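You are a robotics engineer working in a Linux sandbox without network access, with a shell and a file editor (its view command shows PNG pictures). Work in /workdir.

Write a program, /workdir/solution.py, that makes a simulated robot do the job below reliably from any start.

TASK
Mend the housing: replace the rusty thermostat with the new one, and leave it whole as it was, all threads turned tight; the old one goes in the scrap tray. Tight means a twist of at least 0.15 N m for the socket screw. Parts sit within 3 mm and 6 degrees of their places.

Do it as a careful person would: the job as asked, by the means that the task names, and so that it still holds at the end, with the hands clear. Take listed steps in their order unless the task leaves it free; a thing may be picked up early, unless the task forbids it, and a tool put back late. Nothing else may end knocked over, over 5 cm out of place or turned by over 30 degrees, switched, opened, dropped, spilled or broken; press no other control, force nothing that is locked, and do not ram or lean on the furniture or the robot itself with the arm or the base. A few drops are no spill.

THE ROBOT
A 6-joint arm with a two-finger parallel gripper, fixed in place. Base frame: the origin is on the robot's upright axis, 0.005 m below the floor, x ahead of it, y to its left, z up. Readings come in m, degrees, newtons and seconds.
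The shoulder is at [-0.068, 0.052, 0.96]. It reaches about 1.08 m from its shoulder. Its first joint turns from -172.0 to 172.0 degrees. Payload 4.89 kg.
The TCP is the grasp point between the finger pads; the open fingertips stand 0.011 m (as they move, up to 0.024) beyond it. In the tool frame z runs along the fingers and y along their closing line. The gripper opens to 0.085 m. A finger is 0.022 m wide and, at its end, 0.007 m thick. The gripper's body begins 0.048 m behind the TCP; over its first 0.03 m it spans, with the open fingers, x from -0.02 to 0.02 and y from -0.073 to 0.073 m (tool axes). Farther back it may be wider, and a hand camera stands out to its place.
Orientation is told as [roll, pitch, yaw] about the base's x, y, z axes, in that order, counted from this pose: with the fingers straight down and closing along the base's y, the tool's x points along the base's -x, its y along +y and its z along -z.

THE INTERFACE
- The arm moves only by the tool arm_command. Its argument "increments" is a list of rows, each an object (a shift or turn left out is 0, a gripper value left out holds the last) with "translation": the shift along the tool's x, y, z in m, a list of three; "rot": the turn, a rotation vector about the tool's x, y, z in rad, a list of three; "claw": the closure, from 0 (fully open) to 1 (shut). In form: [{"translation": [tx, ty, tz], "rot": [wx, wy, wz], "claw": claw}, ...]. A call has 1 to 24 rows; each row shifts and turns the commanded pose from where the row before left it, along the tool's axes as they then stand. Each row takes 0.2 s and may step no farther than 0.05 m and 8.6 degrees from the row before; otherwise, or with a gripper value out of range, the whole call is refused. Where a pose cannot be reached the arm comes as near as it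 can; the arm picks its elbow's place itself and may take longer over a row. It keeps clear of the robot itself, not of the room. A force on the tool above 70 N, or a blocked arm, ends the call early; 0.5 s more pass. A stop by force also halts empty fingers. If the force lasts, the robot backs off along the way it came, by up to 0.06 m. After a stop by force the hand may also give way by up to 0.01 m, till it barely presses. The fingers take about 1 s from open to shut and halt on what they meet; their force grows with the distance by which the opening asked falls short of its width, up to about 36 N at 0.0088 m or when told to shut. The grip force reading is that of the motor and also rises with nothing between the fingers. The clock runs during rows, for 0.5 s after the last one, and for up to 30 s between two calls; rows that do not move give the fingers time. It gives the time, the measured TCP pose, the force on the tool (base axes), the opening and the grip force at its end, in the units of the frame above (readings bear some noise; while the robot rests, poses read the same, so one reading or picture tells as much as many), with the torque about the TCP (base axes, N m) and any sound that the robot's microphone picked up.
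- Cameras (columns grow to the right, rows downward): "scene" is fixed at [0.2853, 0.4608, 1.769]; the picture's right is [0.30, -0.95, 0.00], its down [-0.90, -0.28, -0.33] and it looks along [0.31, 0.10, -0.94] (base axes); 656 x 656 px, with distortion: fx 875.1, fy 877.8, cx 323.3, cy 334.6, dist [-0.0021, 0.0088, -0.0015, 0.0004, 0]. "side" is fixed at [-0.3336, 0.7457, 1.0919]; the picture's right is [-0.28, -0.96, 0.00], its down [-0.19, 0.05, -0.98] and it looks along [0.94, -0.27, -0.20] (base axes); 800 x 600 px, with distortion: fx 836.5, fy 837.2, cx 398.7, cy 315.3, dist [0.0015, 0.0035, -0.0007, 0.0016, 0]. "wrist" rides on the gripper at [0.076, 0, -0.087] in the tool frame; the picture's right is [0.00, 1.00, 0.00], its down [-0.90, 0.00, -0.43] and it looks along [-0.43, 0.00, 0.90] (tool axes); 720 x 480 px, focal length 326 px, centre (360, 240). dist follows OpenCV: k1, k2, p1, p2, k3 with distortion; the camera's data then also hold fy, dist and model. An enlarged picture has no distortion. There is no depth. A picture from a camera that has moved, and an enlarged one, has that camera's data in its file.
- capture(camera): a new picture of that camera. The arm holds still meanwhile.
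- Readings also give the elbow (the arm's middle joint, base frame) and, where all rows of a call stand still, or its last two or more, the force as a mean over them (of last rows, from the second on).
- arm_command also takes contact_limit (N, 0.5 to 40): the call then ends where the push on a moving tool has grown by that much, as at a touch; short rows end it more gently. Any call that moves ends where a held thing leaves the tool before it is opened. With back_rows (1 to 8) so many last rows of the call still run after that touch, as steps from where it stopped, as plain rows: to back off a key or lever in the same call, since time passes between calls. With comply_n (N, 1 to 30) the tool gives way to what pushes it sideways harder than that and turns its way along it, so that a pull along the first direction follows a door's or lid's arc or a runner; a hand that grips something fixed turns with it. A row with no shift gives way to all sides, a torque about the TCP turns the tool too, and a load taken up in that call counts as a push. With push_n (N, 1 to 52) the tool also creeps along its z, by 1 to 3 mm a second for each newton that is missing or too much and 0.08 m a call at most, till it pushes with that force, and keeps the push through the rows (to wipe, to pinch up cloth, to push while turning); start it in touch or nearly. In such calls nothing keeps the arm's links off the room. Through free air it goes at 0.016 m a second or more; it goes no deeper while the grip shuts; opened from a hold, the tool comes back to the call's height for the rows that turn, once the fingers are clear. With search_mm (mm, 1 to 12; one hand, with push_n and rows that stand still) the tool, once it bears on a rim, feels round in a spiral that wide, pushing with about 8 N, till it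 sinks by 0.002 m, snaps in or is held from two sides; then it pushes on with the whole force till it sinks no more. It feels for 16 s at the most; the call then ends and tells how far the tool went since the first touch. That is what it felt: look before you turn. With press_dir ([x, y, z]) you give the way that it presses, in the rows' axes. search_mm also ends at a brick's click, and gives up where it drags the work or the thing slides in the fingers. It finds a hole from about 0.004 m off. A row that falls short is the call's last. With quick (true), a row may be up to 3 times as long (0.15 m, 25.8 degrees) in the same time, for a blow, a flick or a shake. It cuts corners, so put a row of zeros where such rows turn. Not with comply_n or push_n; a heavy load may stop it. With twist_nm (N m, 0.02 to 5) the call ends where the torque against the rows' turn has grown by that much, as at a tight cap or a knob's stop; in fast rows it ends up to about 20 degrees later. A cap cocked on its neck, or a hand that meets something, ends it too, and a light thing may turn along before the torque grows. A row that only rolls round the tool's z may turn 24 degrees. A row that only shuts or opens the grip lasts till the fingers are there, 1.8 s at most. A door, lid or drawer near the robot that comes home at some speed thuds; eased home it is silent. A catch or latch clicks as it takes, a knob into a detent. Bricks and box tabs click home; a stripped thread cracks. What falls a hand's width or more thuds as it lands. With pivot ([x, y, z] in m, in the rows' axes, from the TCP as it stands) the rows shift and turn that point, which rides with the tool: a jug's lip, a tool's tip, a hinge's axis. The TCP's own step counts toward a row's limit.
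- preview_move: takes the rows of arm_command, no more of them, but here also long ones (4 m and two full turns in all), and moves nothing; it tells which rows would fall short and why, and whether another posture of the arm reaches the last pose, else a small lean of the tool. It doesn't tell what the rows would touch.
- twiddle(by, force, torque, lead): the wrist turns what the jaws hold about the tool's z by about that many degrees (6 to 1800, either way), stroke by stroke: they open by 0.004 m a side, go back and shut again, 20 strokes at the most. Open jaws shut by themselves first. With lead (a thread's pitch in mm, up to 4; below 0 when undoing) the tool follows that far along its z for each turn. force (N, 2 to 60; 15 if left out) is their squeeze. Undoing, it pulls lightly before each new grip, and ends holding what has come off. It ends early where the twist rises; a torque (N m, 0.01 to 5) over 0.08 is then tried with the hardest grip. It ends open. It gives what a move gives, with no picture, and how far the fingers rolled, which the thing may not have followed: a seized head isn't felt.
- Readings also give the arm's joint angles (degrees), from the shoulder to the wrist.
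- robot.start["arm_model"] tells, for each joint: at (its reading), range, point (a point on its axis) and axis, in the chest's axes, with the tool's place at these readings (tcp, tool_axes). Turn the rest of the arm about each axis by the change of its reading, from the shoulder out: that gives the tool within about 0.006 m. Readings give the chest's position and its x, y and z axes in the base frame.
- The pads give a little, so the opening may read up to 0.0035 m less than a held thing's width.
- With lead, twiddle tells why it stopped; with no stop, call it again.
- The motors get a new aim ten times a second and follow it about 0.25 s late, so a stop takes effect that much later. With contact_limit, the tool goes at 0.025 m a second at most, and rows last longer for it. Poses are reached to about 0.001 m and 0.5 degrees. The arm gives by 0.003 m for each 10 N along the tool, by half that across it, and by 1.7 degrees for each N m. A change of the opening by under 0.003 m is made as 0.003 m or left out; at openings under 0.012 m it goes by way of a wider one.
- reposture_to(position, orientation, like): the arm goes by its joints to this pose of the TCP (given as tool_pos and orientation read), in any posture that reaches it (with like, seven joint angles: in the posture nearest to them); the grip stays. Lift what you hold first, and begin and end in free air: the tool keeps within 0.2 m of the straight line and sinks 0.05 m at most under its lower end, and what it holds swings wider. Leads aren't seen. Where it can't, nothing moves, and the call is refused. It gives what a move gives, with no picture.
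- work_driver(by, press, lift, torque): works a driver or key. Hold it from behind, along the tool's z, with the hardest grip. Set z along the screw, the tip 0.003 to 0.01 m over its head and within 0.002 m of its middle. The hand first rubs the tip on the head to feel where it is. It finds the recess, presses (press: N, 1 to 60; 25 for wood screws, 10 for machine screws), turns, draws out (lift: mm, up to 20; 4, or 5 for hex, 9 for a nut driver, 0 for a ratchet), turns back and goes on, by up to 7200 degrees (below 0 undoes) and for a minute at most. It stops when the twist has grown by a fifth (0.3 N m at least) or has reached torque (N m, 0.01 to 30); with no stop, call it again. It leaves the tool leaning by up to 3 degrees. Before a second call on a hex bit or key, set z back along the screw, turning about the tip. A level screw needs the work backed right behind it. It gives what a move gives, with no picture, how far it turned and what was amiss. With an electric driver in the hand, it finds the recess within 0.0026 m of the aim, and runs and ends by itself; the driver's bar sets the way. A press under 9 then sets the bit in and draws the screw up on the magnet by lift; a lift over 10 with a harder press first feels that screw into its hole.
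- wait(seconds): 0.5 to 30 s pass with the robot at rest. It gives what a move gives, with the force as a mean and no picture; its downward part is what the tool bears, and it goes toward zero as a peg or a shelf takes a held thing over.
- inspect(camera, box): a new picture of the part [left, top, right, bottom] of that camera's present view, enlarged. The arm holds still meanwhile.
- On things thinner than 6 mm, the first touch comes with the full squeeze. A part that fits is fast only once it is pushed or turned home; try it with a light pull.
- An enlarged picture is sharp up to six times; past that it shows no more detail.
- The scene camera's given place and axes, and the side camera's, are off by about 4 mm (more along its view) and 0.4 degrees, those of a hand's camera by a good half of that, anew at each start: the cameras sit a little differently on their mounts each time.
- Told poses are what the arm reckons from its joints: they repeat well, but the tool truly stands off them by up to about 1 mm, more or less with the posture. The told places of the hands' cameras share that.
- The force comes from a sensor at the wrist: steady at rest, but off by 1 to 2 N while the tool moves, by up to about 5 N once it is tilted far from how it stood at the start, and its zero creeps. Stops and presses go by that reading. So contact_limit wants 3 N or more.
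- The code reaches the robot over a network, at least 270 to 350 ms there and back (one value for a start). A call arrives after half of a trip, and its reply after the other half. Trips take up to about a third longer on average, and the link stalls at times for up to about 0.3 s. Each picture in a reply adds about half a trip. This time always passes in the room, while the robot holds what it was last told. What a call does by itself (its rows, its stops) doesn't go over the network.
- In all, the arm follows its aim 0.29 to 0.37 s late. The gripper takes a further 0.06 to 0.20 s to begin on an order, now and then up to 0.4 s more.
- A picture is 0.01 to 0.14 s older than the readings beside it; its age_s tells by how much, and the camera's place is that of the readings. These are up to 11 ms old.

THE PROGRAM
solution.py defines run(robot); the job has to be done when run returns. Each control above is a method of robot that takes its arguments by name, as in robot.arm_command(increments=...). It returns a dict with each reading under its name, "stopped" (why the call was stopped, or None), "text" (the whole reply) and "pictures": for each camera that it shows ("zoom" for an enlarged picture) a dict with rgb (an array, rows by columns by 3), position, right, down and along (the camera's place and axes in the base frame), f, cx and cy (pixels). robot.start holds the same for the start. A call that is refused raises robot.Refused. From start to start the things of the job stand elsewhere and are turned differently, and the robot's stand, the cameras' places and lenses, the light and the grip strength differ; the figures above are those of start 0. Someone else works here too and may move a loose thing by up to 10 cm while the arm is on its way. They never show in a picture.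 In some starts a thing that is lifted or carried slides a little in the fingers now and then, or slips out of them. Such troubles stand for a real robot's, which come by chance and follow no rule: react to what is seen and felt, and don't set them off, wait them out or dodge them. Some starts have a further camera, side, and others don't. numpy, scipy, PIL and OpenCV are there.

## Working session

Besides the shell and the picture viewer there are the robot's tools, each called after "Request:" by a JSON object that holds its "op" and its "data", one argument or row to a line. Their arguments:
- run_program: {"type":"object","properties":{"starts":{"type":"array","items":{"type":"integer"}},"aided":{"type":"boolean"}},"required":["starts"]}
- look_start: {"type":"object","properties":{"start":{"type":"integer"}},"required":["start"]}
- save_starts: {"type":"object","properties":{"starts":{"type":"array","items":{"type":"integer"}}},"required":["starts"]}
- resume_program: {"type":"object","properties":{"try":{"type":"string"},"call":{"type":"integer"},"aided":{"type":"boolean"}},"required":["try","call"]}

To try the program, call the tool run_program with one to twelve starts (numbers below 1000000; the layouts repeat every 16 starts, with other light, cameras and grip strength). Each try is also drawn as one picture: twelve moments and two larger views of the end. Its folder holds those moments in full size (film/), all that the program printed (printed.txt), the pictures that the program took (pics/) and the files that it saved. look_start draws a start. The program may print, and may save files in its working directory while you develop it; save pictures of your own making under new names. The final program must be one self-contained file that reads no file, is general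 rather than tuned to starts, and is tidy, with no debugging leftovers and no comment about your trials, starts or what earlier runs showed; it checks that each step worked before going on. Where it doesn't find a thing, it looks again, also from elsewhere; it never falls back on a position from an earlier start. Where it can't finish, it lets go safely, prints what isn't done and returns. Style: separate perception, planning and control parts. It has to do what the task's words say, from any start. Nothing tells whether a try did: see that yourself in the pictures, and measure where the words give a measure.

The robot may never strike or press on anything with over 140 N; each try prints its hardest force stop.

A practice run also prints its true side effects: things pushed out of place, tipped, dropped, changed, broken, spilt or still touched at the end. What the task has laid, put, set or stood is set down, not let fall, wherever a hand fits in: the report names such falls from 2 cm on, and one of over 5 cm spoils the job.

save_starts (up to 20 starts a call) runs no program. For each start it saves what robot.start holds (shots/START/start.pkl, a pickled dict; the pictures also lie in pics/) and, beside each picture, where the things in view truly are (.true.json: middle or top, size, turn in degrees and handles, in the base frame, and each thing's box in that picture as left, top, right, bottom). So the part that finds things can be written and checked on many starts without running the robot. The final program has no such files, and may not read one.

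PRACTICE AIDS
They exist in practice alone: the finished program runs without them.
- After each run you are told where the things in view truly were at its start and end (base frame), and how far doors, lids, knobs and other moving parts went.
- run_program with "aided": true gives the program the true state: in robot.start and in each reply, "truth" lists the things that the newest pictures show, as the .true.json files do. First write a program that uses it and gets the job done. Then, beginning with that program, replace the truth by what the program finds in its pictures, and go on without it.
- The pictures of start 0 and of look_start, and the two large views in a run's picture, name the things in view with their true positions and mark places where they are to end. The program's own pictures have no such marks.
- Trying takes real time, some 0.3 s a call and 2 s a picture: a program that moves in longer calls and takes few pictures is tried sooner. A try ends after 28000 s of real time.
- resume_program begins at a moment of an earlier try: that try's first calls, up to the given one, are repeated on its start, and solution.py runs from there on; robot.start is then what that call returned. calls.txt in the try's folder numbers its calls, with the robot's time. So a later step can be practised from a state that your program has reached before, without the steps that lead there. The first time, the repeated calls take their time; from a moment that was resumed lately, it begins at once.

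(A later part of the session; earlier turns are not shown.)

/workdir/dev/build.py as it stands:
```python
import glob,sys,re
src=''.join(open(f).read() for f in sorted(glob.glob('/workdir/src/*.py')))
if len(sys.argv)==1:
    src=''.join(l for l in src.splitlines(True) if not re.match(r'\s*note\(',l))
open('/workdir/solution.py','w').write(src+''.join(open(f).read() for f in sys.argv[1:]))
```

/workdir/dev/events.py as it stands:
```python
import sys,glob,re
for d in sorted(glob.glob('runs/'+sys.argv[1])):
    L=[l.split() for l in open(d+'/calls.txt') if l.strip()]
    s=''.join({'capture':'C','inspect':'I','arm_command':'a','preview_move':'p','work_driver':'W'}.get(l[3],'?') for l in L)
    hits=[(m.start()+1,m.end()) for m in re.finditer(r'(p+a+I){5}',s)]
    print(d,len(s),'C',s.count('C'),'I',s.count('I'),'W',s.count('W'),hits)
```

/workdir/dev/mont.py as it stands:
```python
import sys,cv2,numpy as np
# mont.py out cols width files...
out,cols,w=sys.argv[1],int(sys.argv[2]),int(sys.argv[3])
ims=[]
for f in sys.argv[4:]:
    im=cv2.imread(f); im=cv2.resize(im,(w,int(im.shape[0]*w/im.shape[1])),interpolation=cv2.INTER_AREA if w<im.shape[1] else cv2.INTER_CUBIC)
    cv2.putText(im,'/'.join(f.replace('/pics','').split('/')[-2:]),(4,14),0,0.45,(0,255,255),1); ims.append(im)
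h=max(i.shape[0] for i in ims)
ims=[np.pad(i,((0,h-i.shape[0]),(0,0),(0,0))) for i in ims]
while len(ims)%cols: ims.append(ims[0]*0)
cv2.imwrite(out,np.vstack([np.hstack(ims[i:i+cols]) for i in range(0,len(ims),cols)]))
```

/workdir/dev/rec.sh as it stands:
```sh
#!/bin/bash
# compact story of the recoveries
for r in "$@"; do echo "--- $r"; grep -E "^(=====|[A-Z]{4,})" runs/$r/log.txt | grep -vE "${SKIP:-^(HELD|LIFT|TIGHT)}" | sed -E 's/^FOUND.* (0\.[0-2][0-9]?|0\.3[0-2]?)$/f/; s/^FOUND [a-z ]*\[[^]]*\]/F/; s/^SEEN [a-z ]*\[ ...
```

View /workdir/pics/ev.png

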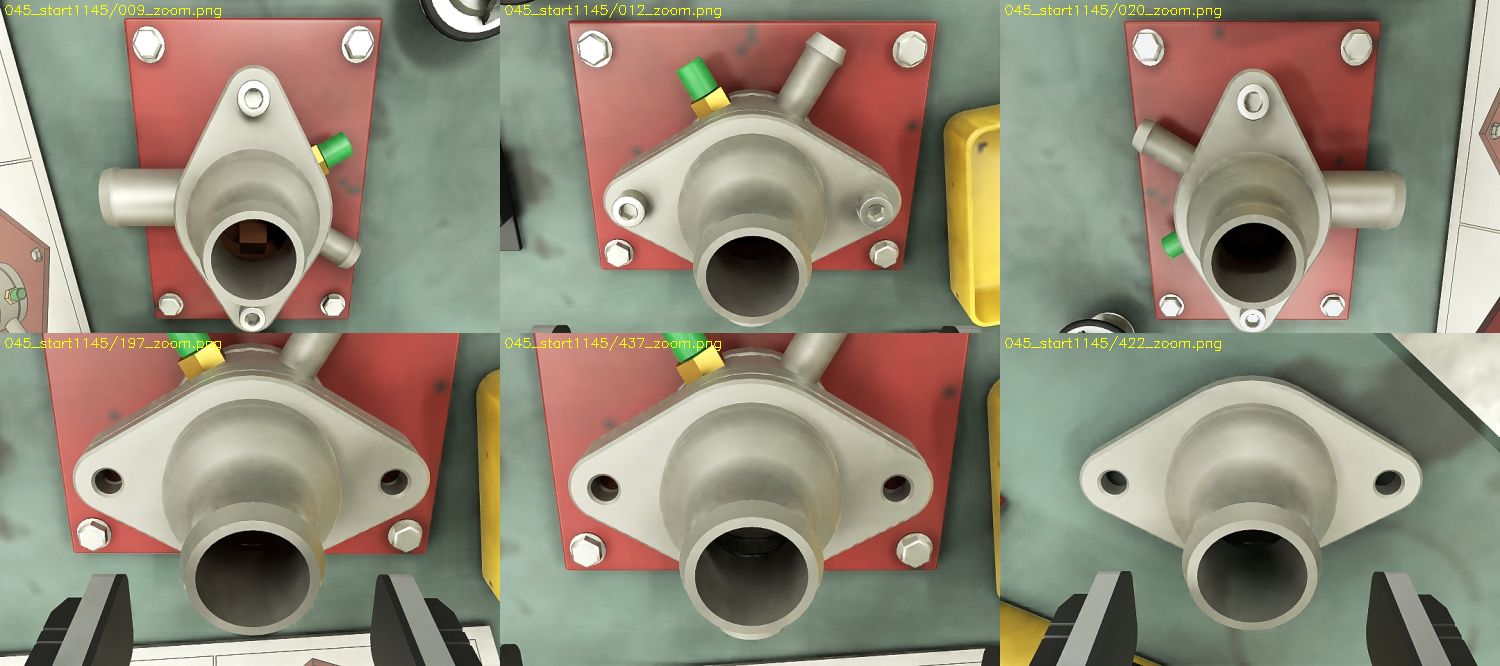

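Request:
{"op": "run_program", "data": {
  "starts": [16000,27201,38402,49603,50804,62005,73206,84407,95608,106809,218010,329211]
}}

```text
start 16000: the program ran to its end; ended at 1106 s after 440 calls; force stops 0; side effects: none; picture: runs/046_start16000/film.png
truly, at the start (base frame, m): new thermostat middle [0.675, 0.446, 0.762], turned -41.0 degrees; water outlet middle [0.66, 0.583, 0.828], turned -52.0 degrees; socket screw middle [0.631, 0.62, 0.799], turned -52.0 degrees; socket screw middle [0.69, 0.545, 0.799], turned -52.0 degrees; rusty thermostat middle [0.66, 0.583, 0.786], turned -52.0 degrees; scrap top [0.498, 0.706, 0.738], turned -34.0 degrees; scrap tray middle [0.498, 0.706, 0.751], turned -34.0 degrees
truly, at the end (base frame, m): new thermostat middle [0.66, 0.582, 0.786], turned -51.0 degrees; water outlet middle [0.66, 0.583, 0.828], turned -52.0 degrees; socket screw middle [0.631, 0.62, 0.799], turned -86.0 degrees; socket screw middle [0.69, 0.545, 0.799], turned -105.0 degrees; rusty thermostat middle [0.492, 0.703, 0.766], turned -36.0 degrees; scrap top [0.498, 0.706, 0.738], turned -34.0 degrees; hex key middle [0.807, 0.419, 0.807], turned -52.0 degrees; scrap tray middle [0.498, 0.706, 0.751], turned -34.0 degrees; leaflet middle [0.86, 0.737, 0.867], turned -58.0 degrees
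Done.

start 27201: the program ran to its end; ended at 1100 s after 443 calls; force stops 0; side effects: none; picture: runs/046_start27201/film.png
truly, at the start (base frame, m): new thermostat middle [0.528, 0.585, 0.77], turned 42.0 degrees; water outlet middle [0.669, 0.618, 0.836], turned -52.0 degrees; socket screw middle [0.639, 0.656, 0.807], turned -52.0 degrees; socket screw middle [0.698, 0.58, 0.807], turned -52.0 degrees; rusty thermostat middle [0.669, 0.618, 0.794], turned -52.0 degrees; scrap top [0.479, 0.72, 0.746], turned -69.0 degrees
truly, at the end (base frame, m): new thermostat middle [0.669, 0.618, 0.794], turned 128.0 degrees; water outlet middle [0.669, 0.618, 0.836], turned -53.0 degrees; socket screw middle [0.639, 0.656, 0.807], turned -48.0 degrees; socket screw middle [0.698, 0.58, 0.807], turned -106.0 degrees; rusty thermostat middle [0.474, 0.714, 0.774], turned -33.0 degrees; scrap top [0.479, 0.72, 0.746], turned -69.0 degrees; hex key middle [0.816, 0.453, 0.815], turned -53.0 degrees; scrap tray middle [0.479, 0.72, 0.759], turned -69.0 degrees; leaflet middle [0.813, 0.837, 0.874], turned -65.0 degrees
Done.

start 38402: the program ran to its end; ended at 1077 s after 432 calls; force stops 0; side effects: none; picture: runs/046_start38402/film.png
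truly, at the start (base frame, m): new thermostat middle [0.395, 0.596, 0.769], turned 148.0 degrees; water outlet middle [0.476, 0.677, 0.834], turned -40.0 degrees; socket screw middle [0.439, 0.708, 0.805], turned -40.0 degrees; socket screw middle [0.513, 0.646, 0.805], turned -40.0 degrees; rusty thermostat middle [0.476, 0.677, 0.793], turned -40.0 degrees; scrap top [0.287, 0.831, 0.744], turned -26.0 degrees
truly, at the end (base frame, m): new thermostat middle [0.476, 0.677, 0.793], turned 140.0 degrees; water outlet middle [0.476, 0.677, 0.834], turned -40.0 degrees; socket screw middle [0.439, 0.708, 0.805], turned -83.0 degrees; socket screw middle [0.513, 0.646, 0.805], turned -97.0 degrees; rusty thermostat middle [0.282, 0.824, 0.773], turned -18.0 degrees; scrap top [0.287, 0.831, 0.744], turned -26.0 degrees; hex key middle [0.654, 0.549, 0.813], turned -40.0 degrees; scrap tray middle [0.287, 0.831, 0.758], turned -26.0 degrees; leaflet middle [0.622, 0.901, 0.873], turned -50.0 degrees
Done.

start 49603: the program ran to its end; ended at 1110 s after 437 calls; force stops 0; side effects: none; picture: runs/046_start49603/film.png
truly, at the start (base frame, m): new thermostat middle [0.544, 0.538, 0.777], turned -20.0 degrees; water outlet middle [0.561, 0.647, 0.843], turned -46.0 degrees; socket screw middle [0.527, 0.682, 0.814], turned -46.0 degrees; socket screw middle [0.594, 0.613, 0.814], turned -46.0 degrees; rusty thermostat middle [0.561, 0.647, 0.801], turned -46.0 degrees; scrap top [0.386, 0.727, 0.753], turned -24.0 degrees; scrap tray middle [0.386, 0.727, 0.766], turned -24.0 degrees
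truly, at the end (base frame, m): new thermostat middle [0.561, 0.648, 0.801], turned -47.0 degrees; water outlet middle [0.56, 0.647, 0.843], turned -46.0 degrees; socket screw middle [0.527, 0.682, 0.814], turned -80.0 degrees; socket screw middle [0.594, 0.613, 0.814], turned -81.0 degrees; rusty thermostat middle [0.382, 0.722, 0.781], turned -27.0 degrees; scrap top [0.386, 0.727, 0.753], turned -24.0 degrees; hex key middle [0.723, 0.5, 0.822], turned -46.0 degrees; scrap tray middle [0.386, 0.727, 0.766], turned -24.0 degrees; leaflet middle [0.65, 0.892, 0.882], turned -63.0 degrees
Done.

start 50804: the program ran to its end; ended at 1098 s after 439 calls; force stops 1, the hardest at 70 N; side effects: none; picture: runs/046_start50804/film.png
truly, at the start (base frame, m): new thermostat middle [0.495, 0.503, 0.776], turned 59.0 degrees; water outlet middle [0.533, 0.608, 0.841], turned -46.0 degrees; socket screw middle [0.5, 0.643, 0.812], turned -46.0 degrees; socket screw middle [0.566, 0.574, 0.812], turned -46.0 degrees; rusty thermostat middle [0.533, 0.608, 0.8], turned -46.0 degrees; scrap top [0.339, 0.745, 0.751], turned -79.0 degrees
truly, at the end (base frame, m): new thermostat middle [0.533, 0.608, 0.8], turned 134.0 degrees; water outlet middle [0.532, 0.609, 0.841], turned -46.0 degrees; socket screw middle [0.5, 0.643, 0.812], turned -103.0 degrees; socket screw middle [0.566, 0.574, 0.812], turned -112.0 degrees; rusty thermostat middle [0.335, 0.737, 0.78], turned -25.0 degrees; scrap top [0.339, 0.745, 0.751], turned -79.0 degrees; hex key middle [0.695, 0.46, 0.82], turned -47.0 degrees; scrap tray middle [0.339, 0.745, 0.765], turned -79.0 degrees; leaflet middle [0.634, 0.88, 0.88], turned -33.0 degrees
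Done.

start 62005: the program ran to its end; ended at 1181 s after 484 calls; force stops 0; side effects: none; picture: runs/046_start62005/film.png
truly, at the start (base frame, m): new thermostat middle [0.553, 0.582, 0.77], turned -50.0 degrees; water outlet middle [0.62, 0.647, 0.835], turned -47.0 degrees; socket screw middle [0.587, 0.682, 0.806], turned -47.0 degrees; socket screw middle [0.652, 0.611, 0.806], turned -47.0 degrees; rusty thermostat middle [0.62, 0.646, 0.794], turned -47.0 degrees; scrap top [0.535, 0.791, 0.745], turned -38.0 degrees; hex key middle [0.779, 0.496, 0.814], turned -47.0 degrees
truly, at the end (base frame, m): new thermostat middle [0.62, 0.647, 0.794], turned -47.0 degrees; water outlet middle [0.62, 0.647, 0.835], turned -47.0 degrees; socket screw middle [0.587, 0.682, 0.806], turned -81.0 degrees; socket screw middle [0.652, 0.611, 0.806], turned 16.0 degrees; rusty thermostat middle [0.528, 0.785, 0.774], turned 146.0 degrees; scrap top [0.535, 0.791, 0.745], turned -38.0 degrees; hex key middle [0.779, 0.497, 0.814], turned -47.0 degrees; scrap tray middle [0.535, 0.791, 0.759], turned -38.0 degrees; leaflet middle [0.865, 0.796, 0.874], turned -60.0 degrees
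Done.

start 73206: the program ran to its end; ended at 1090 s after 435 calls; force stops 0; side effects: none; picture: runs/046_start73206/film.png
truly, at the start (base frame, m): new thermostat middle [0.449, 0.563, 0.762], turned 110.0 degrees; water outlet middle [0.424, 0.729, 0.828], turned -42.0 degrees; socket screw middle [0.388, 0.761, 0.799], turned -42.0 degrees; socket screw middle [0.46, 0.697, 0.799], turned -42.0 degrees; rusty thermostat middle [0.424, 0.729, 0.786], turned -42.0 degrees; scrap top [0.263, 0.885, 0.738], turned -57.0 degrees; hex key middle [0.598, 0.594, 0.807], turned -42.0 degrees
truly, at the end (base frame, m): new thermostat middle [0.424, 0.728, 0.786], turned 138.0 degrees; water outlet middle [0.424, 0.729, 0.828], turned -42.0 degrees; socket screw middle [0.388, 0.761, 0.799], turned -75.0 degrees; socket screw middle [0.46, 0.697, 0.799], turned -102.0 degrees; rusty thermostat middle [0.259, 0.878, 0.766], turned -16.0 degrees; scrap top [0.263, 0.885, 0.738], turned -57.0 degrees; hex key middle [0.597, 0.594, 0.807], turned -42.0 degrees; scrap tray middle [0.263, 0.885, 0.751], turned -57.0 degrees; leaflet middle [0.584, 0.987, 0.866], turned -59.0 degrees
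Done.

start 84407: the program ran to its end; ended at 1099 s after 446 calls; force stops 0; side effects: none; picture: runs/046_start84407/film.png
truly, at the start (base frame, m): new thermostat middle [0.365, 0.74, 0.761], turned 125.0 degrees; water outlet middle [0.512, 0.673, 0.826], turned -49.0 degrees; socket screw middle [0.48, 0.709, 0.797], turned -49.0 degrees; socket screw middle [0.543, 0.637, 0.797], turned -49.0 degrees; rusty thermostat middle [0.512, 0.673, 0.785], turned -49.0 degrees; scrap top [0.414, 0.9, 0.736], turned -34.0 degrees
truly, at the end (base frame, m): new thermostat middle [0.512, 0.673, 0.785], turned 131.0 degrees; water outlet middle [0.512, 0.673, 0.826], turned -49.0 degrees; socket screw middle [0.48, 0.709, 0.797], turned -85.0 degrees; socket screw middle [0.543, 0.637, 0.797], turned -82.0 degrees; rusty thermostat middle [0.412, 0.901, 0.765], turned 63.0 degrees; scrap top [0.414, 0.9, 0.736], turned -34.0 degrees; hex key middle [0.665, 0.516, 0.805], turned -49.0 degrees; leaflet middle [0.723, 0.74, 0.865], turned -38.0 degrees; scrap tray middle [0.414, 0.9, 0.75], turned -34.0 degrees
Done.

start 95608: the program ran to its end; ended at 1074 s after 437 calls; force stops 0; side effects: none; picture: runs/046_start95608/film.png
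truly, at the start (base frame, m): new thermostat middle [0.381, 0.559, 0.771], turned -85.0 degrees; water outlet middle [0.48, 0.621, 0.836], turned -47.0 degrees; socket screw middle [0.448, 0.657, 0.807], turned -47.0 degrees; socket screw middle [0.512, 0.586, 0.807], turned -47.0 degrees; rusty thermostat middle [0.48, 0.621, 0.795], turned -47.0 degrees; scrap top [0.306, 0.765, 0.746], turned -41.0 degrees; hex key middle [0.639, 0.47, 0.815], turned -47.0 degrees
truly, at the end (base frame, m): new thermostat middle [0.48, 0.622, 0.795], turned -47.0 degrees; water outlet middle [0.48, 0.621, 0.836], turned -48.0 degrees; socket screw middle [0.448, 0.657, 0.807], turned -81.0 degrees; socket screw middle [0.512, 0.586, 0.807], turned -81.0 degrees; rusty thermostat middle [0.302, 0.759, 0.775], turned -21.0 degrees; scrap top [0.306, 0.765, 0.746], turned -41.0 degrees; hex key middle [0.639, 0.468, 0.816], turned -48.0 degrees; scrap tray middle [0.306, 0.765, 0.76], turned -41.0 degrees; leaflet middle [0.66, 0.844, 0.875], turned -62.0 degrees
Done.

start 106809: the program ran to its end; ended at 1258 s after 565 calls; force stops 0; side effects: none; picture: runs/046_start106809/film.png
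truly, at the start (base frame, m): new thermostat middle [0.474, 0.558, 0.762], turned -17.0 degrees; water outlet middle [0.469, 0.698, 0.827], turned -43.0 degrees; socket screw middle [0.434, 0.731, 0.798], turned -43.0 degrees; socket screw middle [0.504, 0.666, 0.798], turned -43.0 degrees; rusty thermostat middle [0.469, 0.698, 0.786], turned -43.0 degrees; scrap top [0.353, 0.83, 0.737], turned -31.0 degrees
truly, at the end (base frame, m): new thermostat middle [0.469, 0.698, 0.786], turned -43.0 degrees; water outlet middle [0.469, 0.698, 0.827], turned -43.0 degrees; socket screw middle [0.434, 0.731, 0.798], turned -160.0 degrees; socket screw middle [0.504, 0.666, 0.798], turned -100.0 degrees; rusty thermostat middle [0.348, 0.825, 0.766], turned -23.0 degrees; scrap top [0.353, 0.83, 0.737], turned -31.0 degrees; scrap tray middle [0.353, 0.83, 0.751], turned -31.0 degrees; leaflet middle [0.677, 0.81, 0.866], turned -38.0 degrees; hex key middle [0.716, 0.571, 0.742], turned 4.0 degrees
Done.

start 218010: the program ran to its end; ended at 1663 s after 1243 calls; force stops 0; side effects: none; picture: runs/046_start218010/film.png
truly, at the start (base frame, m): new thermostat middle [0.521, 0.447, 0.762], turned 52.0 degrees; water outlet middle [0.474, 0.633, 0.828], turned -41.0 degrees; socket screw middle [0.438, 0.665, 0.799], turned -41.0 degrees; socket screw middle [0.51, 0.602, 0.799], turned -41.0 degrees; scrap top [0.293, 0.691, 0.738], turned -12.0 degrees
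truly, at the end (base frame, m): new thermostat middle [0.521, 0.447, 0.762], turned 52.0 degrees; water outlet middle [0.474, 0.634, 0.828], turned -41.0 degrees; socket screw middle [0.438, 0.665, 0.799], turned -41.0 degrees; socket screw middle [0.515, 0.597, 0.747], turned 9.0 degrees; scrap top [0.293, 0.691, 0.738], turned -12.0 degrees; hex key middle [0.649, 0.501, 0.807], turned 49.0 degrees; scrap tray middle [0.293, 0.691, 0.751], turned -12.0 degrees; leaflet middle [0.655, 0.786, 0.866], turned -32.0 degrees
Stopped: the right screw could not be found and stood up.  Not done: take the right screw out; take the left screw out; lift the outlet off; scrap the rusty thermostat; seat the new thermostat; put the outlet back; put the left screw in; put the right screw in; tighten the left screw; tighten the right screw; put the key back; take the hand away.

start 329211: the program ran to its end; ended at 1047 s after 435 calls; force stops 0; side effects: none; picture: runs/046_start329211/film.png
truly, at the start (base frame, m): new thermostat middle [0.345, 0.57, 0.77], turned 178.0 degrees; water outlet middle [0.398, 0.708, 0.835], turned -44.0 degrees; socket screw middle [0.363, 0.741, 0.806], turned -44.0 degrees; socket screw middle [0.432, 0.674, 0.806], turned -44.0 degrees; rusty thermostat middle [0.398, 0.708, 0.794], turned -44.0 degrees; scrap top [0.182, 0.866, 0.745], turned -43.0 degrees; hex key middle [0.565, 0.566, 0.814], turned -44.0 degrees
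truly, at the end (base frame, m): new thermostat middle [0.397, 0.708, 0.794], turned 136.0 degrees; water outlet middle [0.397, 0.708, 0.835], turned -44.0 degrees; socket screw middle [0.363, 0.741, 0.806], turned -91.0 degrees; socket screw middle [0.432, 0.674, 0.806], turned -101.0 degrees; rusty thermostat middle [0.182, 0.859, 0.774], turned -11.0 degrees; scrap top [0.182, 0.866, 0.745], turned -43.0 degrees; hex key middle [0.566, 0.567, 0.815], turned -45.0 degrees; scrap tray middle [0.182, 0.866, 0.759], turned -43.0 degrees; leaflet middle [0.531, 0.981, 0.874], turned -46.0 degrees
Done.
```

```bash
cd /workdir; python3 dev/events.py '046_*' | grep -v '\[\]'; P=runs/046_start106809/pics; ls $P/*.png | tail -32 | xargs -n1 basename | tr '\n' ' '; python3 dev/mont.py pics/ev.png 6 250 $(ls $P/*.png | tail -30); cat dev/hook.py; cat dev/xp.py
```

```text
runs/046_start106809 565 C 48 I 55 W 2 [(155, 169), (199, 213), (244, 258)]
runs/046_start218010 1243 C 31 I 225 W 0 [(102, 116), (143, 157), (158, 173), (174, 189), (190, 205), (206, 265), (266, 288), (289, 304), (305, 320), (321, 336), (337, 354), (385, 399), (400, 437), (438, 453), (454, 481), (482, 505), (506, 521), (522, 537), (538, 553), (554, 574), (575, 590), (591, 606), (636, 650), (651, 707), (708, 723), (724, 767), (768, 821), (822, 853), (854, 869), (870, 885), (886, 901), (902, 918), (919, 934), (950, 964), (965, 1024), (1025, 1040), (1041, 1084), (1085, 1126), (1127, 1142), (1143, 1158), (1159, 1174), (1175, 1195), (1196, 1211), (1212, 1227)]
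runs/046_start62005 484 C 42 I 45 W 2 [(373, 387)]
433_zoom.png 439_wrist.png 442_wrist.png 445_wrist.png 449_zoom.png 456_zoom.png 458_zoom.png 464_zoom.png 467_wrist.png 470_wrist.png 473_wrist.png 477_zoom.png 484_zoom.png 486_zoom.png 488_zoom.png 520_wrist.png 523_wrist.png 527_wrist.png 531_zoom.png 537_zoom.png 539_zoom.png 571_wrist.png 574_wrist.png 577_wrist.png 581_zoom.png 590_zoom.png 593_zoom.png 601_zoom.png 604_zoom.png 612_zoom.png 613_zoom.png 615_zoom.png # ---------------- development hook ----------------
import pickle as _pk, traceback as _tb
np.set_printoptions(precision=2, suppress=True, linewidth=200)
_LOG = None
_JOB = [None]
def note(*a):
    print(*a, file=_LOG, flush=True)
class _Proxy:
    def __init__(s, r):
        s._r = r; s.start = r.start; s.Refused = r.Refused; s.n = 0; s.seen = {}
    def __getattr__(s, name):
        def call(**kw):
            s.n += 1
            o = getattr(s._r, name)(**kw)
            H = _JOB[0].housing if _JOB[0] is not None and _JOB[0].housing is not None else Pose()
            k = {a: (len(b) if a == 'increments' else b) for a, b in kw.items()}
            if 'tool_pos' in o:
                p = H.inverse() @ Pose(o['tool_pos'], Rotation.from_euler('xyz', o['orientation'], degrees=True).as_matrix())
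                extra = [f'{a}={o[a]}' for a in o if 'sound' in a or 'heard' in a]
                note(f"{s.n} t={o['time_s']} {name[:3]} {list(k.values())} p={p.position*1000} y={p.yaw:.1f} tl={p.tilt:.1f} F={np.array(o.get('mean force', o['force']))@H.rotation} T={np.array(o['ft_torque'])@H.rotation} w={o['gripper_width']*1000:.1f} g={o['gripper_force']}", (o['stopped'] or '')[:170], *extra)
                if name not in ('arm_command', 'wait') or 'short' in o['text']: note('   TEXT', o['text'].split('chest axes')[-1].split('\n', 1)[-1])
            else:
                note(s.n, name, k, o['text'][:200].replace('\n', ' ') if 'preview' in name and 'fall short' in o['text'] else '')
            if name in ('capture', 'inspect') and _JOB[0] is not None:
                a = _JOB[0].arm
                pic = list(o['pictures'].values())[0]
                _pk.dump(dict(n=s.n, pos=np.array(pic['position']), f=pic['f'], cx=pic['cx'], age=pic.get('age_s'), H=(H.position, H.rotation), hand=(a.pose.position, a.pose.rotation), err=(a.mount_error.position, a.mount_error.rotation), w=a.opening, truth=o.get('truth'), stack=[f.name for f in _tb.extract_stack()[:-1]][-7:]), open('views.pkl', 'ab'))
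            lines = []
            for t in o.get('truth') or []:
                if 'centre' in t: lines.append((t['name'], tuple(t['centre']), t.get('yaw'), t.get('tilt'), tuple(t.get('foot_top_z', ()))))
            for l in lines:
                if l not in s.seen.get(l[0], []):
                    note('      *', l[0], H.local(l[1]) * 1000, 'yaw', None if l[2] is None else round(wrapped(l[2] - H.yaw)), 'tilt', l[3], (np.array(l[4]) - H.position[2]) * 1000)
            for l in lines: s.seen[l[0]] = [m for m in lines if m[0] == l[0]]
            return o
        return call
_run = run
_plan = Job.plan
_init = Job.__init__
def _init2(self, robot):
    _init(self, robot); _JOB[0] = self
Job.__init__ = _init2
def _state(job):
    def enc(v):
        if isinstance(v, Part): return ('PART', v.name)
        if isinstance(v, Pose): return ('POSE', v.position.tolist(), v.rotation.tolist())
        if isinstance(v, list): return [enc(x) for x in v]
        if isinstance(v, dict): return {k: enc(x) for k, x in v.items()}
        if isinstance(v, np.ndarray): return v.tolist()
        if isinstance(v, np.floating): return float(v)
        return v
    return dict(job={k: enc(v) for k, v in vars(job).items() if k not in ('arm', 'robot', 'rounds', 'loose')}, arm={k: enc(v) for k, v in vars(job.arm).items() if k not in ('robot', 'reading', 'lens')})
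RESUME = None
def _plan2(self):
    steps = _plan(self)
    if RESUME:
        def dec(v):
            if isinstance(v, tuple) and v and v[0] == 'POSE': return Pose(v[1], v[2])
            if isinstance(v, tuple) and v and v[0] == 'PART': return [p for p in (KEY, OUTLET, OLD, NEW, *SCREWS.values()) if p.name == v[1]][0]
            if isinstance(v, list): return [dec(x) for x in v]
            if isinstance(v, dict): return {k: dec(x) for k, x in v.items()}
            return v
        for k, v in RESUME['job'].items(): setattr(self, k, dec(v))
        for k, v in RESUME['arm'].items(): setattr(self.arm, k, dec(v))
        steps = steps[RESUME['index']:RESUME.get('stop')]
    def wrap(i, name, f):
        def g():
            note('=====', i, name)
            print(repr(dict(_state(self), index=i, name=name, call=self.arm.robot.n)), file=open('states.txt', 'a'))
            f()
        return name, g
    return [wrap(i + (RESUME['index'] if RESUME else 0), *s) for i, s in enumerate(steps)]
Job.plan = _plan2
def run(robot):
    global _LOG
    _LOG = open('log.txt', 'w')
    _run(_Proxy(robot))
"""xp.py RUN INDEX [experiment.py] [stop]: build a solution that resumes with the state of a step"""
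import sys,subprocess
run,idx=sys.argv[1],int(sys.argv[2])
st=[eval(l.replace('np.float64','float')) for l in open(f'/workdir/runs/{run}/states.txt')]
s=[x for x in st if x['index']==idx][-1]
if len(sys.argv)>4: s['stop']=int(sys.argv[4])
t=f'RESUME={s!r}\n'
if len(sys.argv)>3 and sys.argv[3]!='-':
    t+=open(sys.argv[3]).read()+'''
_plan3=Job.plan
def _plan4(self):
    _plan3(self); self.arm.forget_aim()
    return [('experiment',lambda: experiment(self))]
Job.plan=_plan4
'''
open('/tmp/xp_hook.py','w').write(t)
subprocess.run(['python3','/workdir/dev/build.py','/workdir/dev/hook.py','/tmp/xp_hook.py'],check=True)
print(s['name'],'call',s['call'])
```

View /workdir/pics/ev.png

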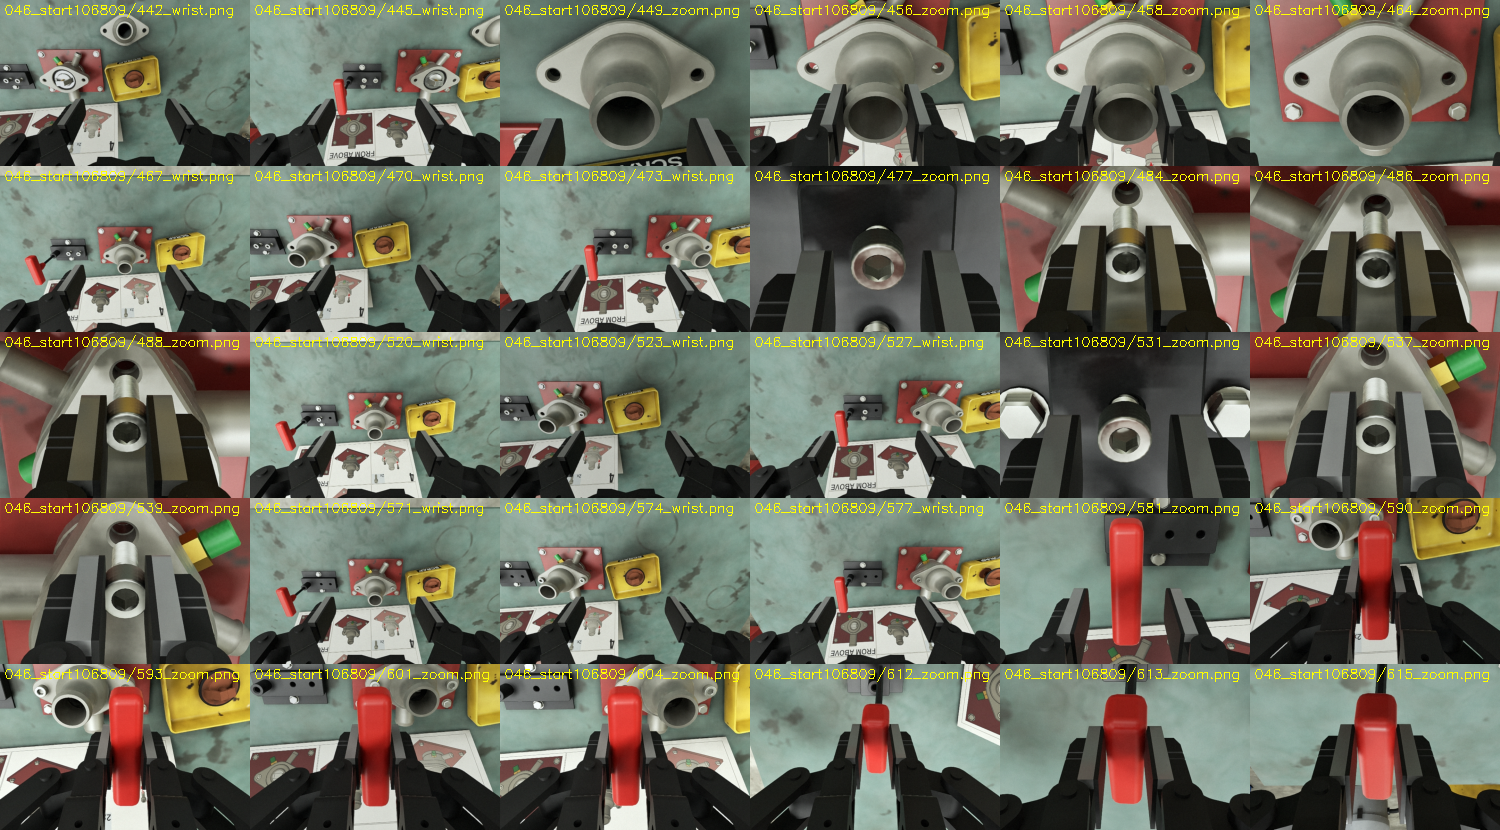

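```bash
cd /workdir && python3 dev/build.py dev/hook.py && P=runs/046_start106809/pics; python3 dev/mont.py pics/ev.png 3 500 $P/612_zoom.png $P/613_zoom.png $P/615_zoom.png; cat dev/odd.sh dev/sec.sh
```

```text
#!/bin/bash
# only what is out of the ordinary
for r in runs/$1; do echo -n "${r:5}: "; SKIP='^(HELD|LIFT|SEEN|TIGHT.*True|LOWER.*True -?[01]\.)' dev/rec.sh ${r:5} | tail -1 | sed -E 's/L True/L/g; s/a part slipped out of the fingers/slip/g; s/(#[0-9]+\|)+(#[0-9]+\|)/\2/g' | cut -c1-${W:-700}; done
#!/bin/bash
# sec.sh rundir from to : log between section indices, compact
awk -v a="$2" -v b="$3" '/^=====/{s=$2} (s>=a && s<=b)' runs/$1/log.txt | sed -E 's/([0-9]\.[0-9])[0-9]([] ].*F=)/\1\2/; s/ +/ /g; s/\[ /[/g; s/ \]/]/g; s/stopped in row ([0-9]+): the force on the tool changed.*/TOUCH\1/'
```

Request:
{"op": "run_program", "data": {
  "starts": [106809,50804],
  "aided": true
}}

```text
start 106809: the program ran to its end; ended at 1222 s after 721 calls; force stops 0; side effects: none; picture: runs/047_start106809/film.png
truly, at the start (base frame, m): new thermostat middle [0.474, 0.558, 0.762], turned -17.0 degrees; water outlet middle [0.469, 0.698, 0.827], turned -43.0 degrees; socket screw middle [0.434, 0.731, 0.798], turned -43.0 degrees; socket screw middle [0.504, 0.666, 0.798], turned -43.0 degrees; rusty thermostat middle [0.469, 0.698, 0.786], turned -43.0 degrees; scrap top [0.353, 0.83, 0.737], turned -31.0 degrees
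truly, at the end (base frame, m): new thermostat middle [0.474, 0.558, 0.762], turned -17.0 degrees; water outlet middle [0.469, 0.698, 0.827], turned -43.0 degrees; socket screw middle [0.547, 0.502, 0.739], turned -56.0 degrees; socket screw middle [0.609, 0.589, 0.751], turned 133.0 degrees; rusty thermostat middle [0.469, 0.698, 0.786], turned -43.0 degrees; scrap top [0.353, 0.83, 0.737], turned -31.0 degrees; hex key middle [0.64, 0.561, 0.806], turned 47.0 degrees; scrap tray middle [0.353, 0.83, 0.751], turned -31.0 degrees; leaflet middle [0.676, 0.809, 0.866], turned -38.0 degrees
Stopped: the left screw could not be found and stood up.  Not done: take the left screw out; lift the outlet off; scrap the rusty thermostat; seat the new thermostat; put the outlet back; put the left screw in; put the right screw in; tighten the left screw; tighten the right screw; put the key back; take the hand away.

start 50804: the program ran to its end; ended at 1082 s after 435 calls; force stops 0; side effects: none; picture: runs/047_start50804/film.png
truly, at the start (base frame, m): new thermostat middle [0.495, 0.503, 0.776], turned 59.0 degrees; water outlet middle [0.533, 0.608, 0.841], turned -46.0 degrees; socket screw middle [0.5, 0.643, 0.812], turned -46.0 degrees; socket screw middle [0.566, 0.574, 0.812], turned -46.0 degrees; rusty thermostat middle [0.533, 0.608, 0.8], turned -46.0 degrees; scrap top [0.339, 0.745, 0.751], turned -79.0 degrees
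truly, at the end (base frame, m): new thermostat middle [0.533, 0.608, 0.8], turned 134.0 degrees; water outlet middle [0.533, 0.608, 0.841], turned -47.0 degrees; socket screw middle [0.5, 0.643, 0.812], turned -104.0 degrees; socket screw middle [0.566, 0.574, 0.812], turned -97.0 degrees; rusty thermostat middle [0.334, 0.738, 0.78], turned -25.0 degrees; scrap top [0.339, 0.745, 0.751], turned -79.0 degrees; hex key middle [0.695, 0.461, 0.82], turned -46.0 degrees; scrap tray middle [0.339, 0.745, 0.765], turned -79.0 degrees; leaflet middle [0.634, 0.88, 0.88], turned -33.0 degrees
Done.
```

```bash
cd /workdir && W=4000 dev/odd.sh '047_*'; cat dev/rec.sh
```

```text
047_start106809: #3|TROUBLE slip|F [103 3 5] 81 0.46|PINCH 0.008 63 hand 18 178 9 0|F [103 2 5] 81 0.51|PINCH 0.013 63 hand 18 172 6 1|F [103 3 5] 81 0.44|PINCH 0.013 81 hand 0 178 9 4|F [188 -90 5] 81 0.52|PINCH 0.013 81 hand 0 83 57 0|F [189 -90 5] 81 0.51|PINCH 0.013 81 hand 0 82 54 0|F [187 -89 5] 81 0.47|PINCH 0.013 81 hand 0 84 47 0|F [187 -90 5] 81 0.51|PINCH 0.013 81 hand 0 85 53 0|F [189 -89 5] 81 0.54|PINCH 0.013 81 hand 0 83 48 0|F [189 -89 5] 81 0.5|PINCH 0.013 81 hand 0 82 50 0|F [189 -89 5] 81 0.52|PINCH 0.013 81 hand 0 82 48 0|F [189 -90 5] 81 0.5|PINCH 0.013 81 hand 0 83 52 0|F [188 -90 5] 81 0.51|PINCH 0.013 81 hand 0 82 56 0|
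047_start50804: #13|
#!/bin/bash
# compact story of the recoveries
for r in "$@"; do echo "--- $r"; grep -E "^(=====|[A-Z]{4,})" runs/$r/log.txt | grep -vE "${SKIP:-^(HELD|LIFT|TIGHT)}" | sed -E 's/^FOUND.* (0\.[0-2][0-9]?|0\.3[0-2]?)$/f/; s/^FOUND [a-z ]*\[[^]]*\]/F/; s/^SEEN [a-z ]*\[[^]]*\] [^ ]*/S/; s/^LOWER [a-z ]*/L /; s/^(PINCH [^ ]*) \[[^]]*\]/\1/; s/ +/ /g; s/\[ /[/; s/^===== ([0-9]+).*/#\1/; s/ thermostat//; s/ screw//; s/hex //; /^(F |FUMBLE)/s/\.[0-9]*([] ])/\1/g' | tr '\n' '|'; echo; done
```

View /workdir/pics/ev.png

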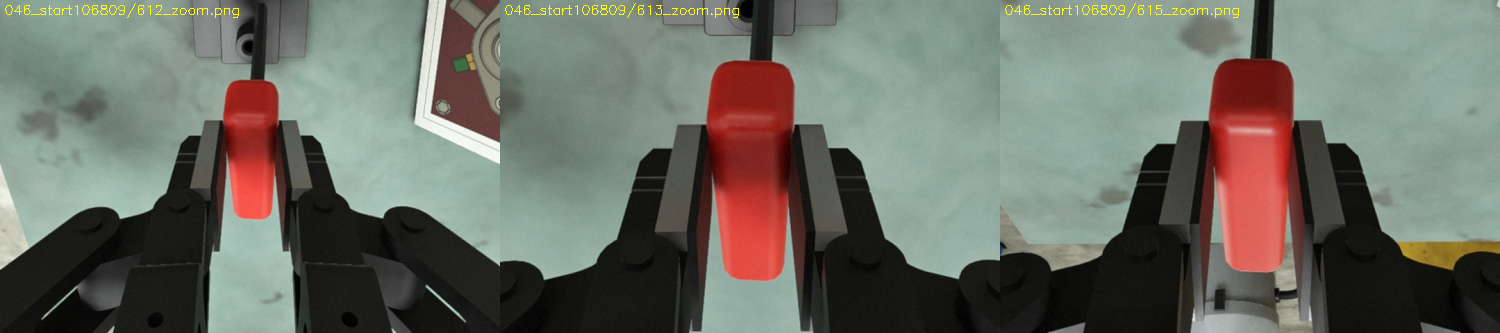

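```bash
cd /workdir; grep -n -E 'PINCH|FOUND' runs/047_start106809/log.txt | sed -n '1,10p' | cut -c1-200; awk 'NR>=1' runs/047_start106809/log.txt | awk '/^PINCH/{n++} n==4' | grep -v preview | sed -E 's/ +/ /g' | cut -c1-150 | head -40
```

```text
232:FOUND left screw [96.  0.  6.] [103.66   3.71   5.95] 81 0.46
235:PINCH 0.008 [-18.98   9.93  16.06] 63 hand 18 178 9 0
274:FOUND left screw [96.  0.  6.] [103.86   2.02   5.93] 81 0.51
277:PINCH 0.013 [ 11.79 -16.28  26.39] 63 hand 18 172 6 1
319:FOUND left screw [96.  0.  6.] [103.63   3.45   5.92] 81 0.44
322:PINCH 0.013 [-19.72  -2.27  20.06] 81 hand 0 178 9 4
379:FOUND left screw [186. -87.   6.] [188.07 -90.36   5.94] 81 0.52
382:PINCH 0.013 [-17.34   1.57  22.71] 81 hand 0 83 57 0
438:FOUND left screw [186. -87.   6.] [189.41 -90.42   5.93] 81 0.51
441:PINCH 0.013 [-11.83  14.56  26.97] 81 hand 0 82 54 0
PINCH 0.013 [-17.34 1.57 22.71] 81 hand 0 83 57 0
303 t=604.4 arm [14] p=[188.85 -84.2 175.4 ] y=82.4 tl=0.2 F=[-0.78 -0.04 -0.8 ] T=[ 0.04 -0.1 -0.01] w=22.5 g=0.2 
304 t=606.5 arm [6] p=[188.35 -84.25 69.9 ] y=82.5 tl=0.2 F=[-0.45 -0.69 -0.7 ] T=[ 0.13 -0.05 -0.01] w=22.5 g=0.0 
305 t=610.0 arm [13, 4.0] p=[188.13 -84.46 32.3 ] y=82.5 tl=0.2 F=[-0.65 -0.47 -0.3 ] T=[ 0.1 -0.08 -0.01] w=22.5 g=0.1 
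306 t=612.6 arm [9, 4.0] p=[188.78 -84.13 24. ] y=82.5 tl=0.2 F=[-0.24 -0.63 1.3 ] T=[ 0.01 0.01 -0.04] w=22.5 g=0.0 
307 t=613.7 arm [1] p=[188.71 -84.19 24.1 ] y=82.5 tl=0.2 F=[ 0.06 -0.21 0. ] T=[ 0.08 0.03 -0.02] w=22.5 g=0.0 
308 t=615.6 arm [3] p=[188.78 -84.13 24.3 ] y=82.5 tl=0.2 F=[ 0.21 -0.49 -0.05] T=[ 0.11 0.01 -0.02] w=12.9 g=30.7 
 * socket screw [187.01 -90. 6.1 ] yaw -18 tilt 81 [-5.9 17.1]
309 t=619.5 arm [15, 10] p=[188.49 -84.4 69.3 ] y=82.5 tl=0.2 F=[-0.79 -0.32 -1.3 ] T=[ 0.07 -0.09 -0.02] w=12.9 g=30.6 
 * socket screw [187.69 -90.74 47.1 ] yaw -24 tilt 72 [34.1 60.1]
312 t=621.9 arm [4] p=[190.06 -84.03 36.5 ] y=85.2 tl=0.2 F=[-0.77 0.1 -0.9 ] T=[ 0.01 -0.1 0. ] w=12.9 g=31.0 
 * socket screw [189.15 -89.38 14.1 ] yaw -21 tilt 72 [ 1.1 27.1]
313 t=623.0 arm [1] p=[190.06 -84.17 36.2 ] y=85.7 tl=0.2 F=[-0.99 -0.1 -1. ] T=[ 0.04 -0.11 -0.01] w=12.9 g=30.3 
 * socket screw [189.83 -90.11 14.1 ] yaw -21 tilt 72 [ 1.1 27.1]
314 t=624.3 arm [2, 4.0] p=[189.84 -84.24 32.9 ] y=85.7 tl=0.2 F=[-0.6 -0.83 -0.9 ] T=[ 0.12 -0.07 -0.01] w=12.9 g=30.8 
 * socket screw [189.83 -90.11 11.1 ] yaw -21 tilt 72 [-1.9 24.1]
315 t=627.2 arm [16, 4.0] p=[190.63 -84.05 26.3 ] y=85.7 tl=0.2 F=[-0.6 -0.83 0.3 ] T=[ 0.14 -0.1 -0.02] w=12.9 g=30.6 stopped in row 10: the force on
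 * socket screw [189.83 -90.11 6.1 ] yaw -15 tilt 81 [-5.9 17.1]
LOWER left screw True 1.8
316 t=629.1 arm [3] p=[190.63 -84.05 26.3 ] y=85.7 tl=0.2 F=[-0.71 -0.65 -0.32] T=[ 0.12 -0.11 -0.02] w=21.6 g=0.0 
319 t=632.2 arm [8] p=[190.42 -83.97 174.6 ] y=85.7 tl=0.2 F=[-0.46 -0.83 -1.1 ] T=[ 0.12 -0.04 -0.03] w=21.6 g=0.0 
321 t=634.8 arm [6] p=[ 0.02 -79.79 260.3 ] y=89.9 tl=0.3 F=[ 0.05 -0.5 -0.9 ] T=[ 0.09 0.02 -0.04] w=85.2 g=0.1 
322 capture {'camera': 'wrist'} 
324 t=638.3 arm [5] p=[-149.34 -39.43 229.5 ] y=89.8 tl=0.3 F=[-0.1 -0.92 -0.6 ] T=[ 0.16 0.01 -0.01] w=85.2 g=0.1 
325 capture {'camera': 'wrist'} 
327 t=641.9 arm [9] p=[151.41 -38.87 230. ] y=90.3 tl=0.1 F=[-0.32 -1.12 -0.8 ] T=[ 0.16 -0.04 -0.03] w=85.2 g=0.1 
328 capture {'camera': 'wrist'} 
330 t=644.5 arm [4] p=[ 160.7 -139.12 200.2 ] y=90.4 tl=0.3 F=[-0.37 -0.34 -0.4 ] T=[ 0.04 -0.03 0. ] w=85.2 g=0.1 
331 capture {'camera': 'wrist'} 
333 t=648.4 arm [11] p=[-199.28 -120.71 199.4 ] y=89.9 tl=0.4 F=[-0.44 -0.41 -0.7 ] T=[ 0.05 -0.05 -0.02] w=85.2 g=0.1 
334 capture {'camera': 'wrist'} 
336 t=654.2 arm [13] p=[ 98.48 -71.21 175.1 ] y=-9.8 tl=0.2 F=[-0.71 0.03 -0.7 ] T=[ 0.02 -0.06 -0.02] w=85.2 g=0.0 
337 inspect {'camera': 'wrist', 'box': [312, 238, 402, 318]} 
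339 t=658.3 arm [8] p=[ 128.03 -155.53 175. ] y=49.9 tl=0.1 F=[-0.53 -0.9 -0.7 ] T=[ 0.16 -0.04 -0.03] w=85.2 g=0.0 
340 inspect {'camera': 'wrist', 'box': [307, 231, 413, 325]} 
342 t=661.2 arm [6] p=[186.26 -47.31 174.6 ] y=89.9 tl=0.4 F=[-0.3 -0.55 -0.6 ] T=[ 0.1 -0.03 -0.03] w=85.2 g=0.0 
343 inspect {'camera': 'wrist', 'box': [312, 83, 411, 183]} 
345 t=664.1 arm [6] p=[ 244.28 -155.96 174.9 ] y=130.1 tl=0.2 F=[-0.1 -0.92 -0.5 ] T=[ 0.13 0. -0.01] w=85.2 g=0.1 
346 inspect {'camera': 'wrist', 'box': [307, 231, 414, 325]} 
348 t=667.4 arm [8] p=[274.96 -71.13 174.6 ] y=-169.6 tl=0.2 F=[-0.66 -0.61 -0.8 ] T=[ 0.1 -0.07 -0.02] w=85.2 g=0.0 
```

```bash
cd /workdir && tail -26 runs/046_start106809/calls.txt | tr '\n' ';'; echo; python3 - <<'EOF'
import difflib
def seq(d):
    L=[l.split() for l in open(d+'/calls.txt') if l.strip()]
    return ''.join({'capture':'C','inspect':'I','arm_command':'a','preview_move':'p','work_driver':'W'}.get(l[3],'?') for l in L),L
a,La=seq('runs/046_start50804'); b,Lb=seq('runs/047_start50804')
for op in difflib.SequenceMatcher(None,a,b,autojunk=False).get_opcodes():
    if op[0]!='equal': print(op,a[max(op[1]-8,0):op[2]+8],b[max(op[3]-8,0):op[4]+8])
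EOF
grep -A1 '=====' runs/047_start50804/log.txt | grep -v '^--' | cut -c1-32 | paste - - | cut -c1-50
P=runs/046_start218010/pics; python3 dev/mont.py pics/ev.png 5 300 $(ls $P/*zoom.png | sort -t/ -k4 -n | sed -n '6,20p')
```

```text
540 1189.9 s arm_command;541 1190.2 s preview_move;542 1190.6 s preview_move;543 1194.8 s arm_command;544 1195.1 s inspect;545 1197.7 s arm_command;546 1198.8 s arm_command;547 1199.1 s inspect;548 1220.1 s work_driver;549 1221.7 s arm_command;550 1222.8 s arm_command;551 1224.5 s arm_command;552 1224.9 s preview_move;553 1229.4 s arm_command;554 1229.7 s inspect;555 1230.8 s inspect;556 1234.1 s arm_command;557 1234.4 s inspect;558 1237.7 s arm_command;559 1249.3 s arm_command;560 1251.3 s arm_command;561 1251.6 s preview_move;562 1251.9 s preview_move;563 1253.9 s arm_command;564 1254.2 s preview_move;565 1257.5 s arm_command;
('delete', 82, 85, 82, 82) aaaaaaaaaaapaaIaIaI aaaaaaaapaaIaIaa
('delete', 87, 89, 84, 84) aaaaaapaaIaIaIaaap aaaaaapaaIaIaaap
('delete', 109, 112, 104, 104) CpaCpaCpaaaaaaaaaaa CpaCpaCpaaaaaaaa
('insert', 196, 196, 188, 189) IaaappaIaIaIaaap IaaappaIIaIIaIaaa
('insert', 197, 197, 190, 191) aaappaIaIaIaaapp aappaIIaIIaIaaapp
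('insert', 246, 246, 240, 244) paaIaaapaIaIaaaa paaIaaapaIaIaIaIaaaa
('insert', 309, 309, 307, 308) aapaIaIaaaaaaaaa aapaIaIaIaaaaaaaa
('delete', 381, 382, 380, 380) aaaaaaaaappapaCpa aaaaaaaappapaCpa
('delete', 420, 422, 418, 418) appaIaaIaIWaaapaIa appaIaaIWaaapaIa
===== 0 find the housing	2 capture {'camera': 'sce
===== 1 turn the key aside	24 preview_move {'incre
===== 2 take the right screw out	44 preview_move {
===== 3 take the left screw out	92 preview_move {'
===== 4 lift the outlet off	139 preview_move {'inc
===== 5 scrap the rusty thermost	166 preview_move 
===== 6 seat the new thermostat	210 preview_move {
===== 7 put the outlet back	256 preview_move {'inc
===== 8 put the left screw in	286 preview_move {'i
===== 9 put the right screw in	333 preview_move {'
===== 10 tighten the left screw	381 preview_move {
===== 11 tighten the right screw	412 preview_move 
===== 12 put the key back	423 preview_move {'incre
===== 13 take the hand away	431 preview_move {'inc
```

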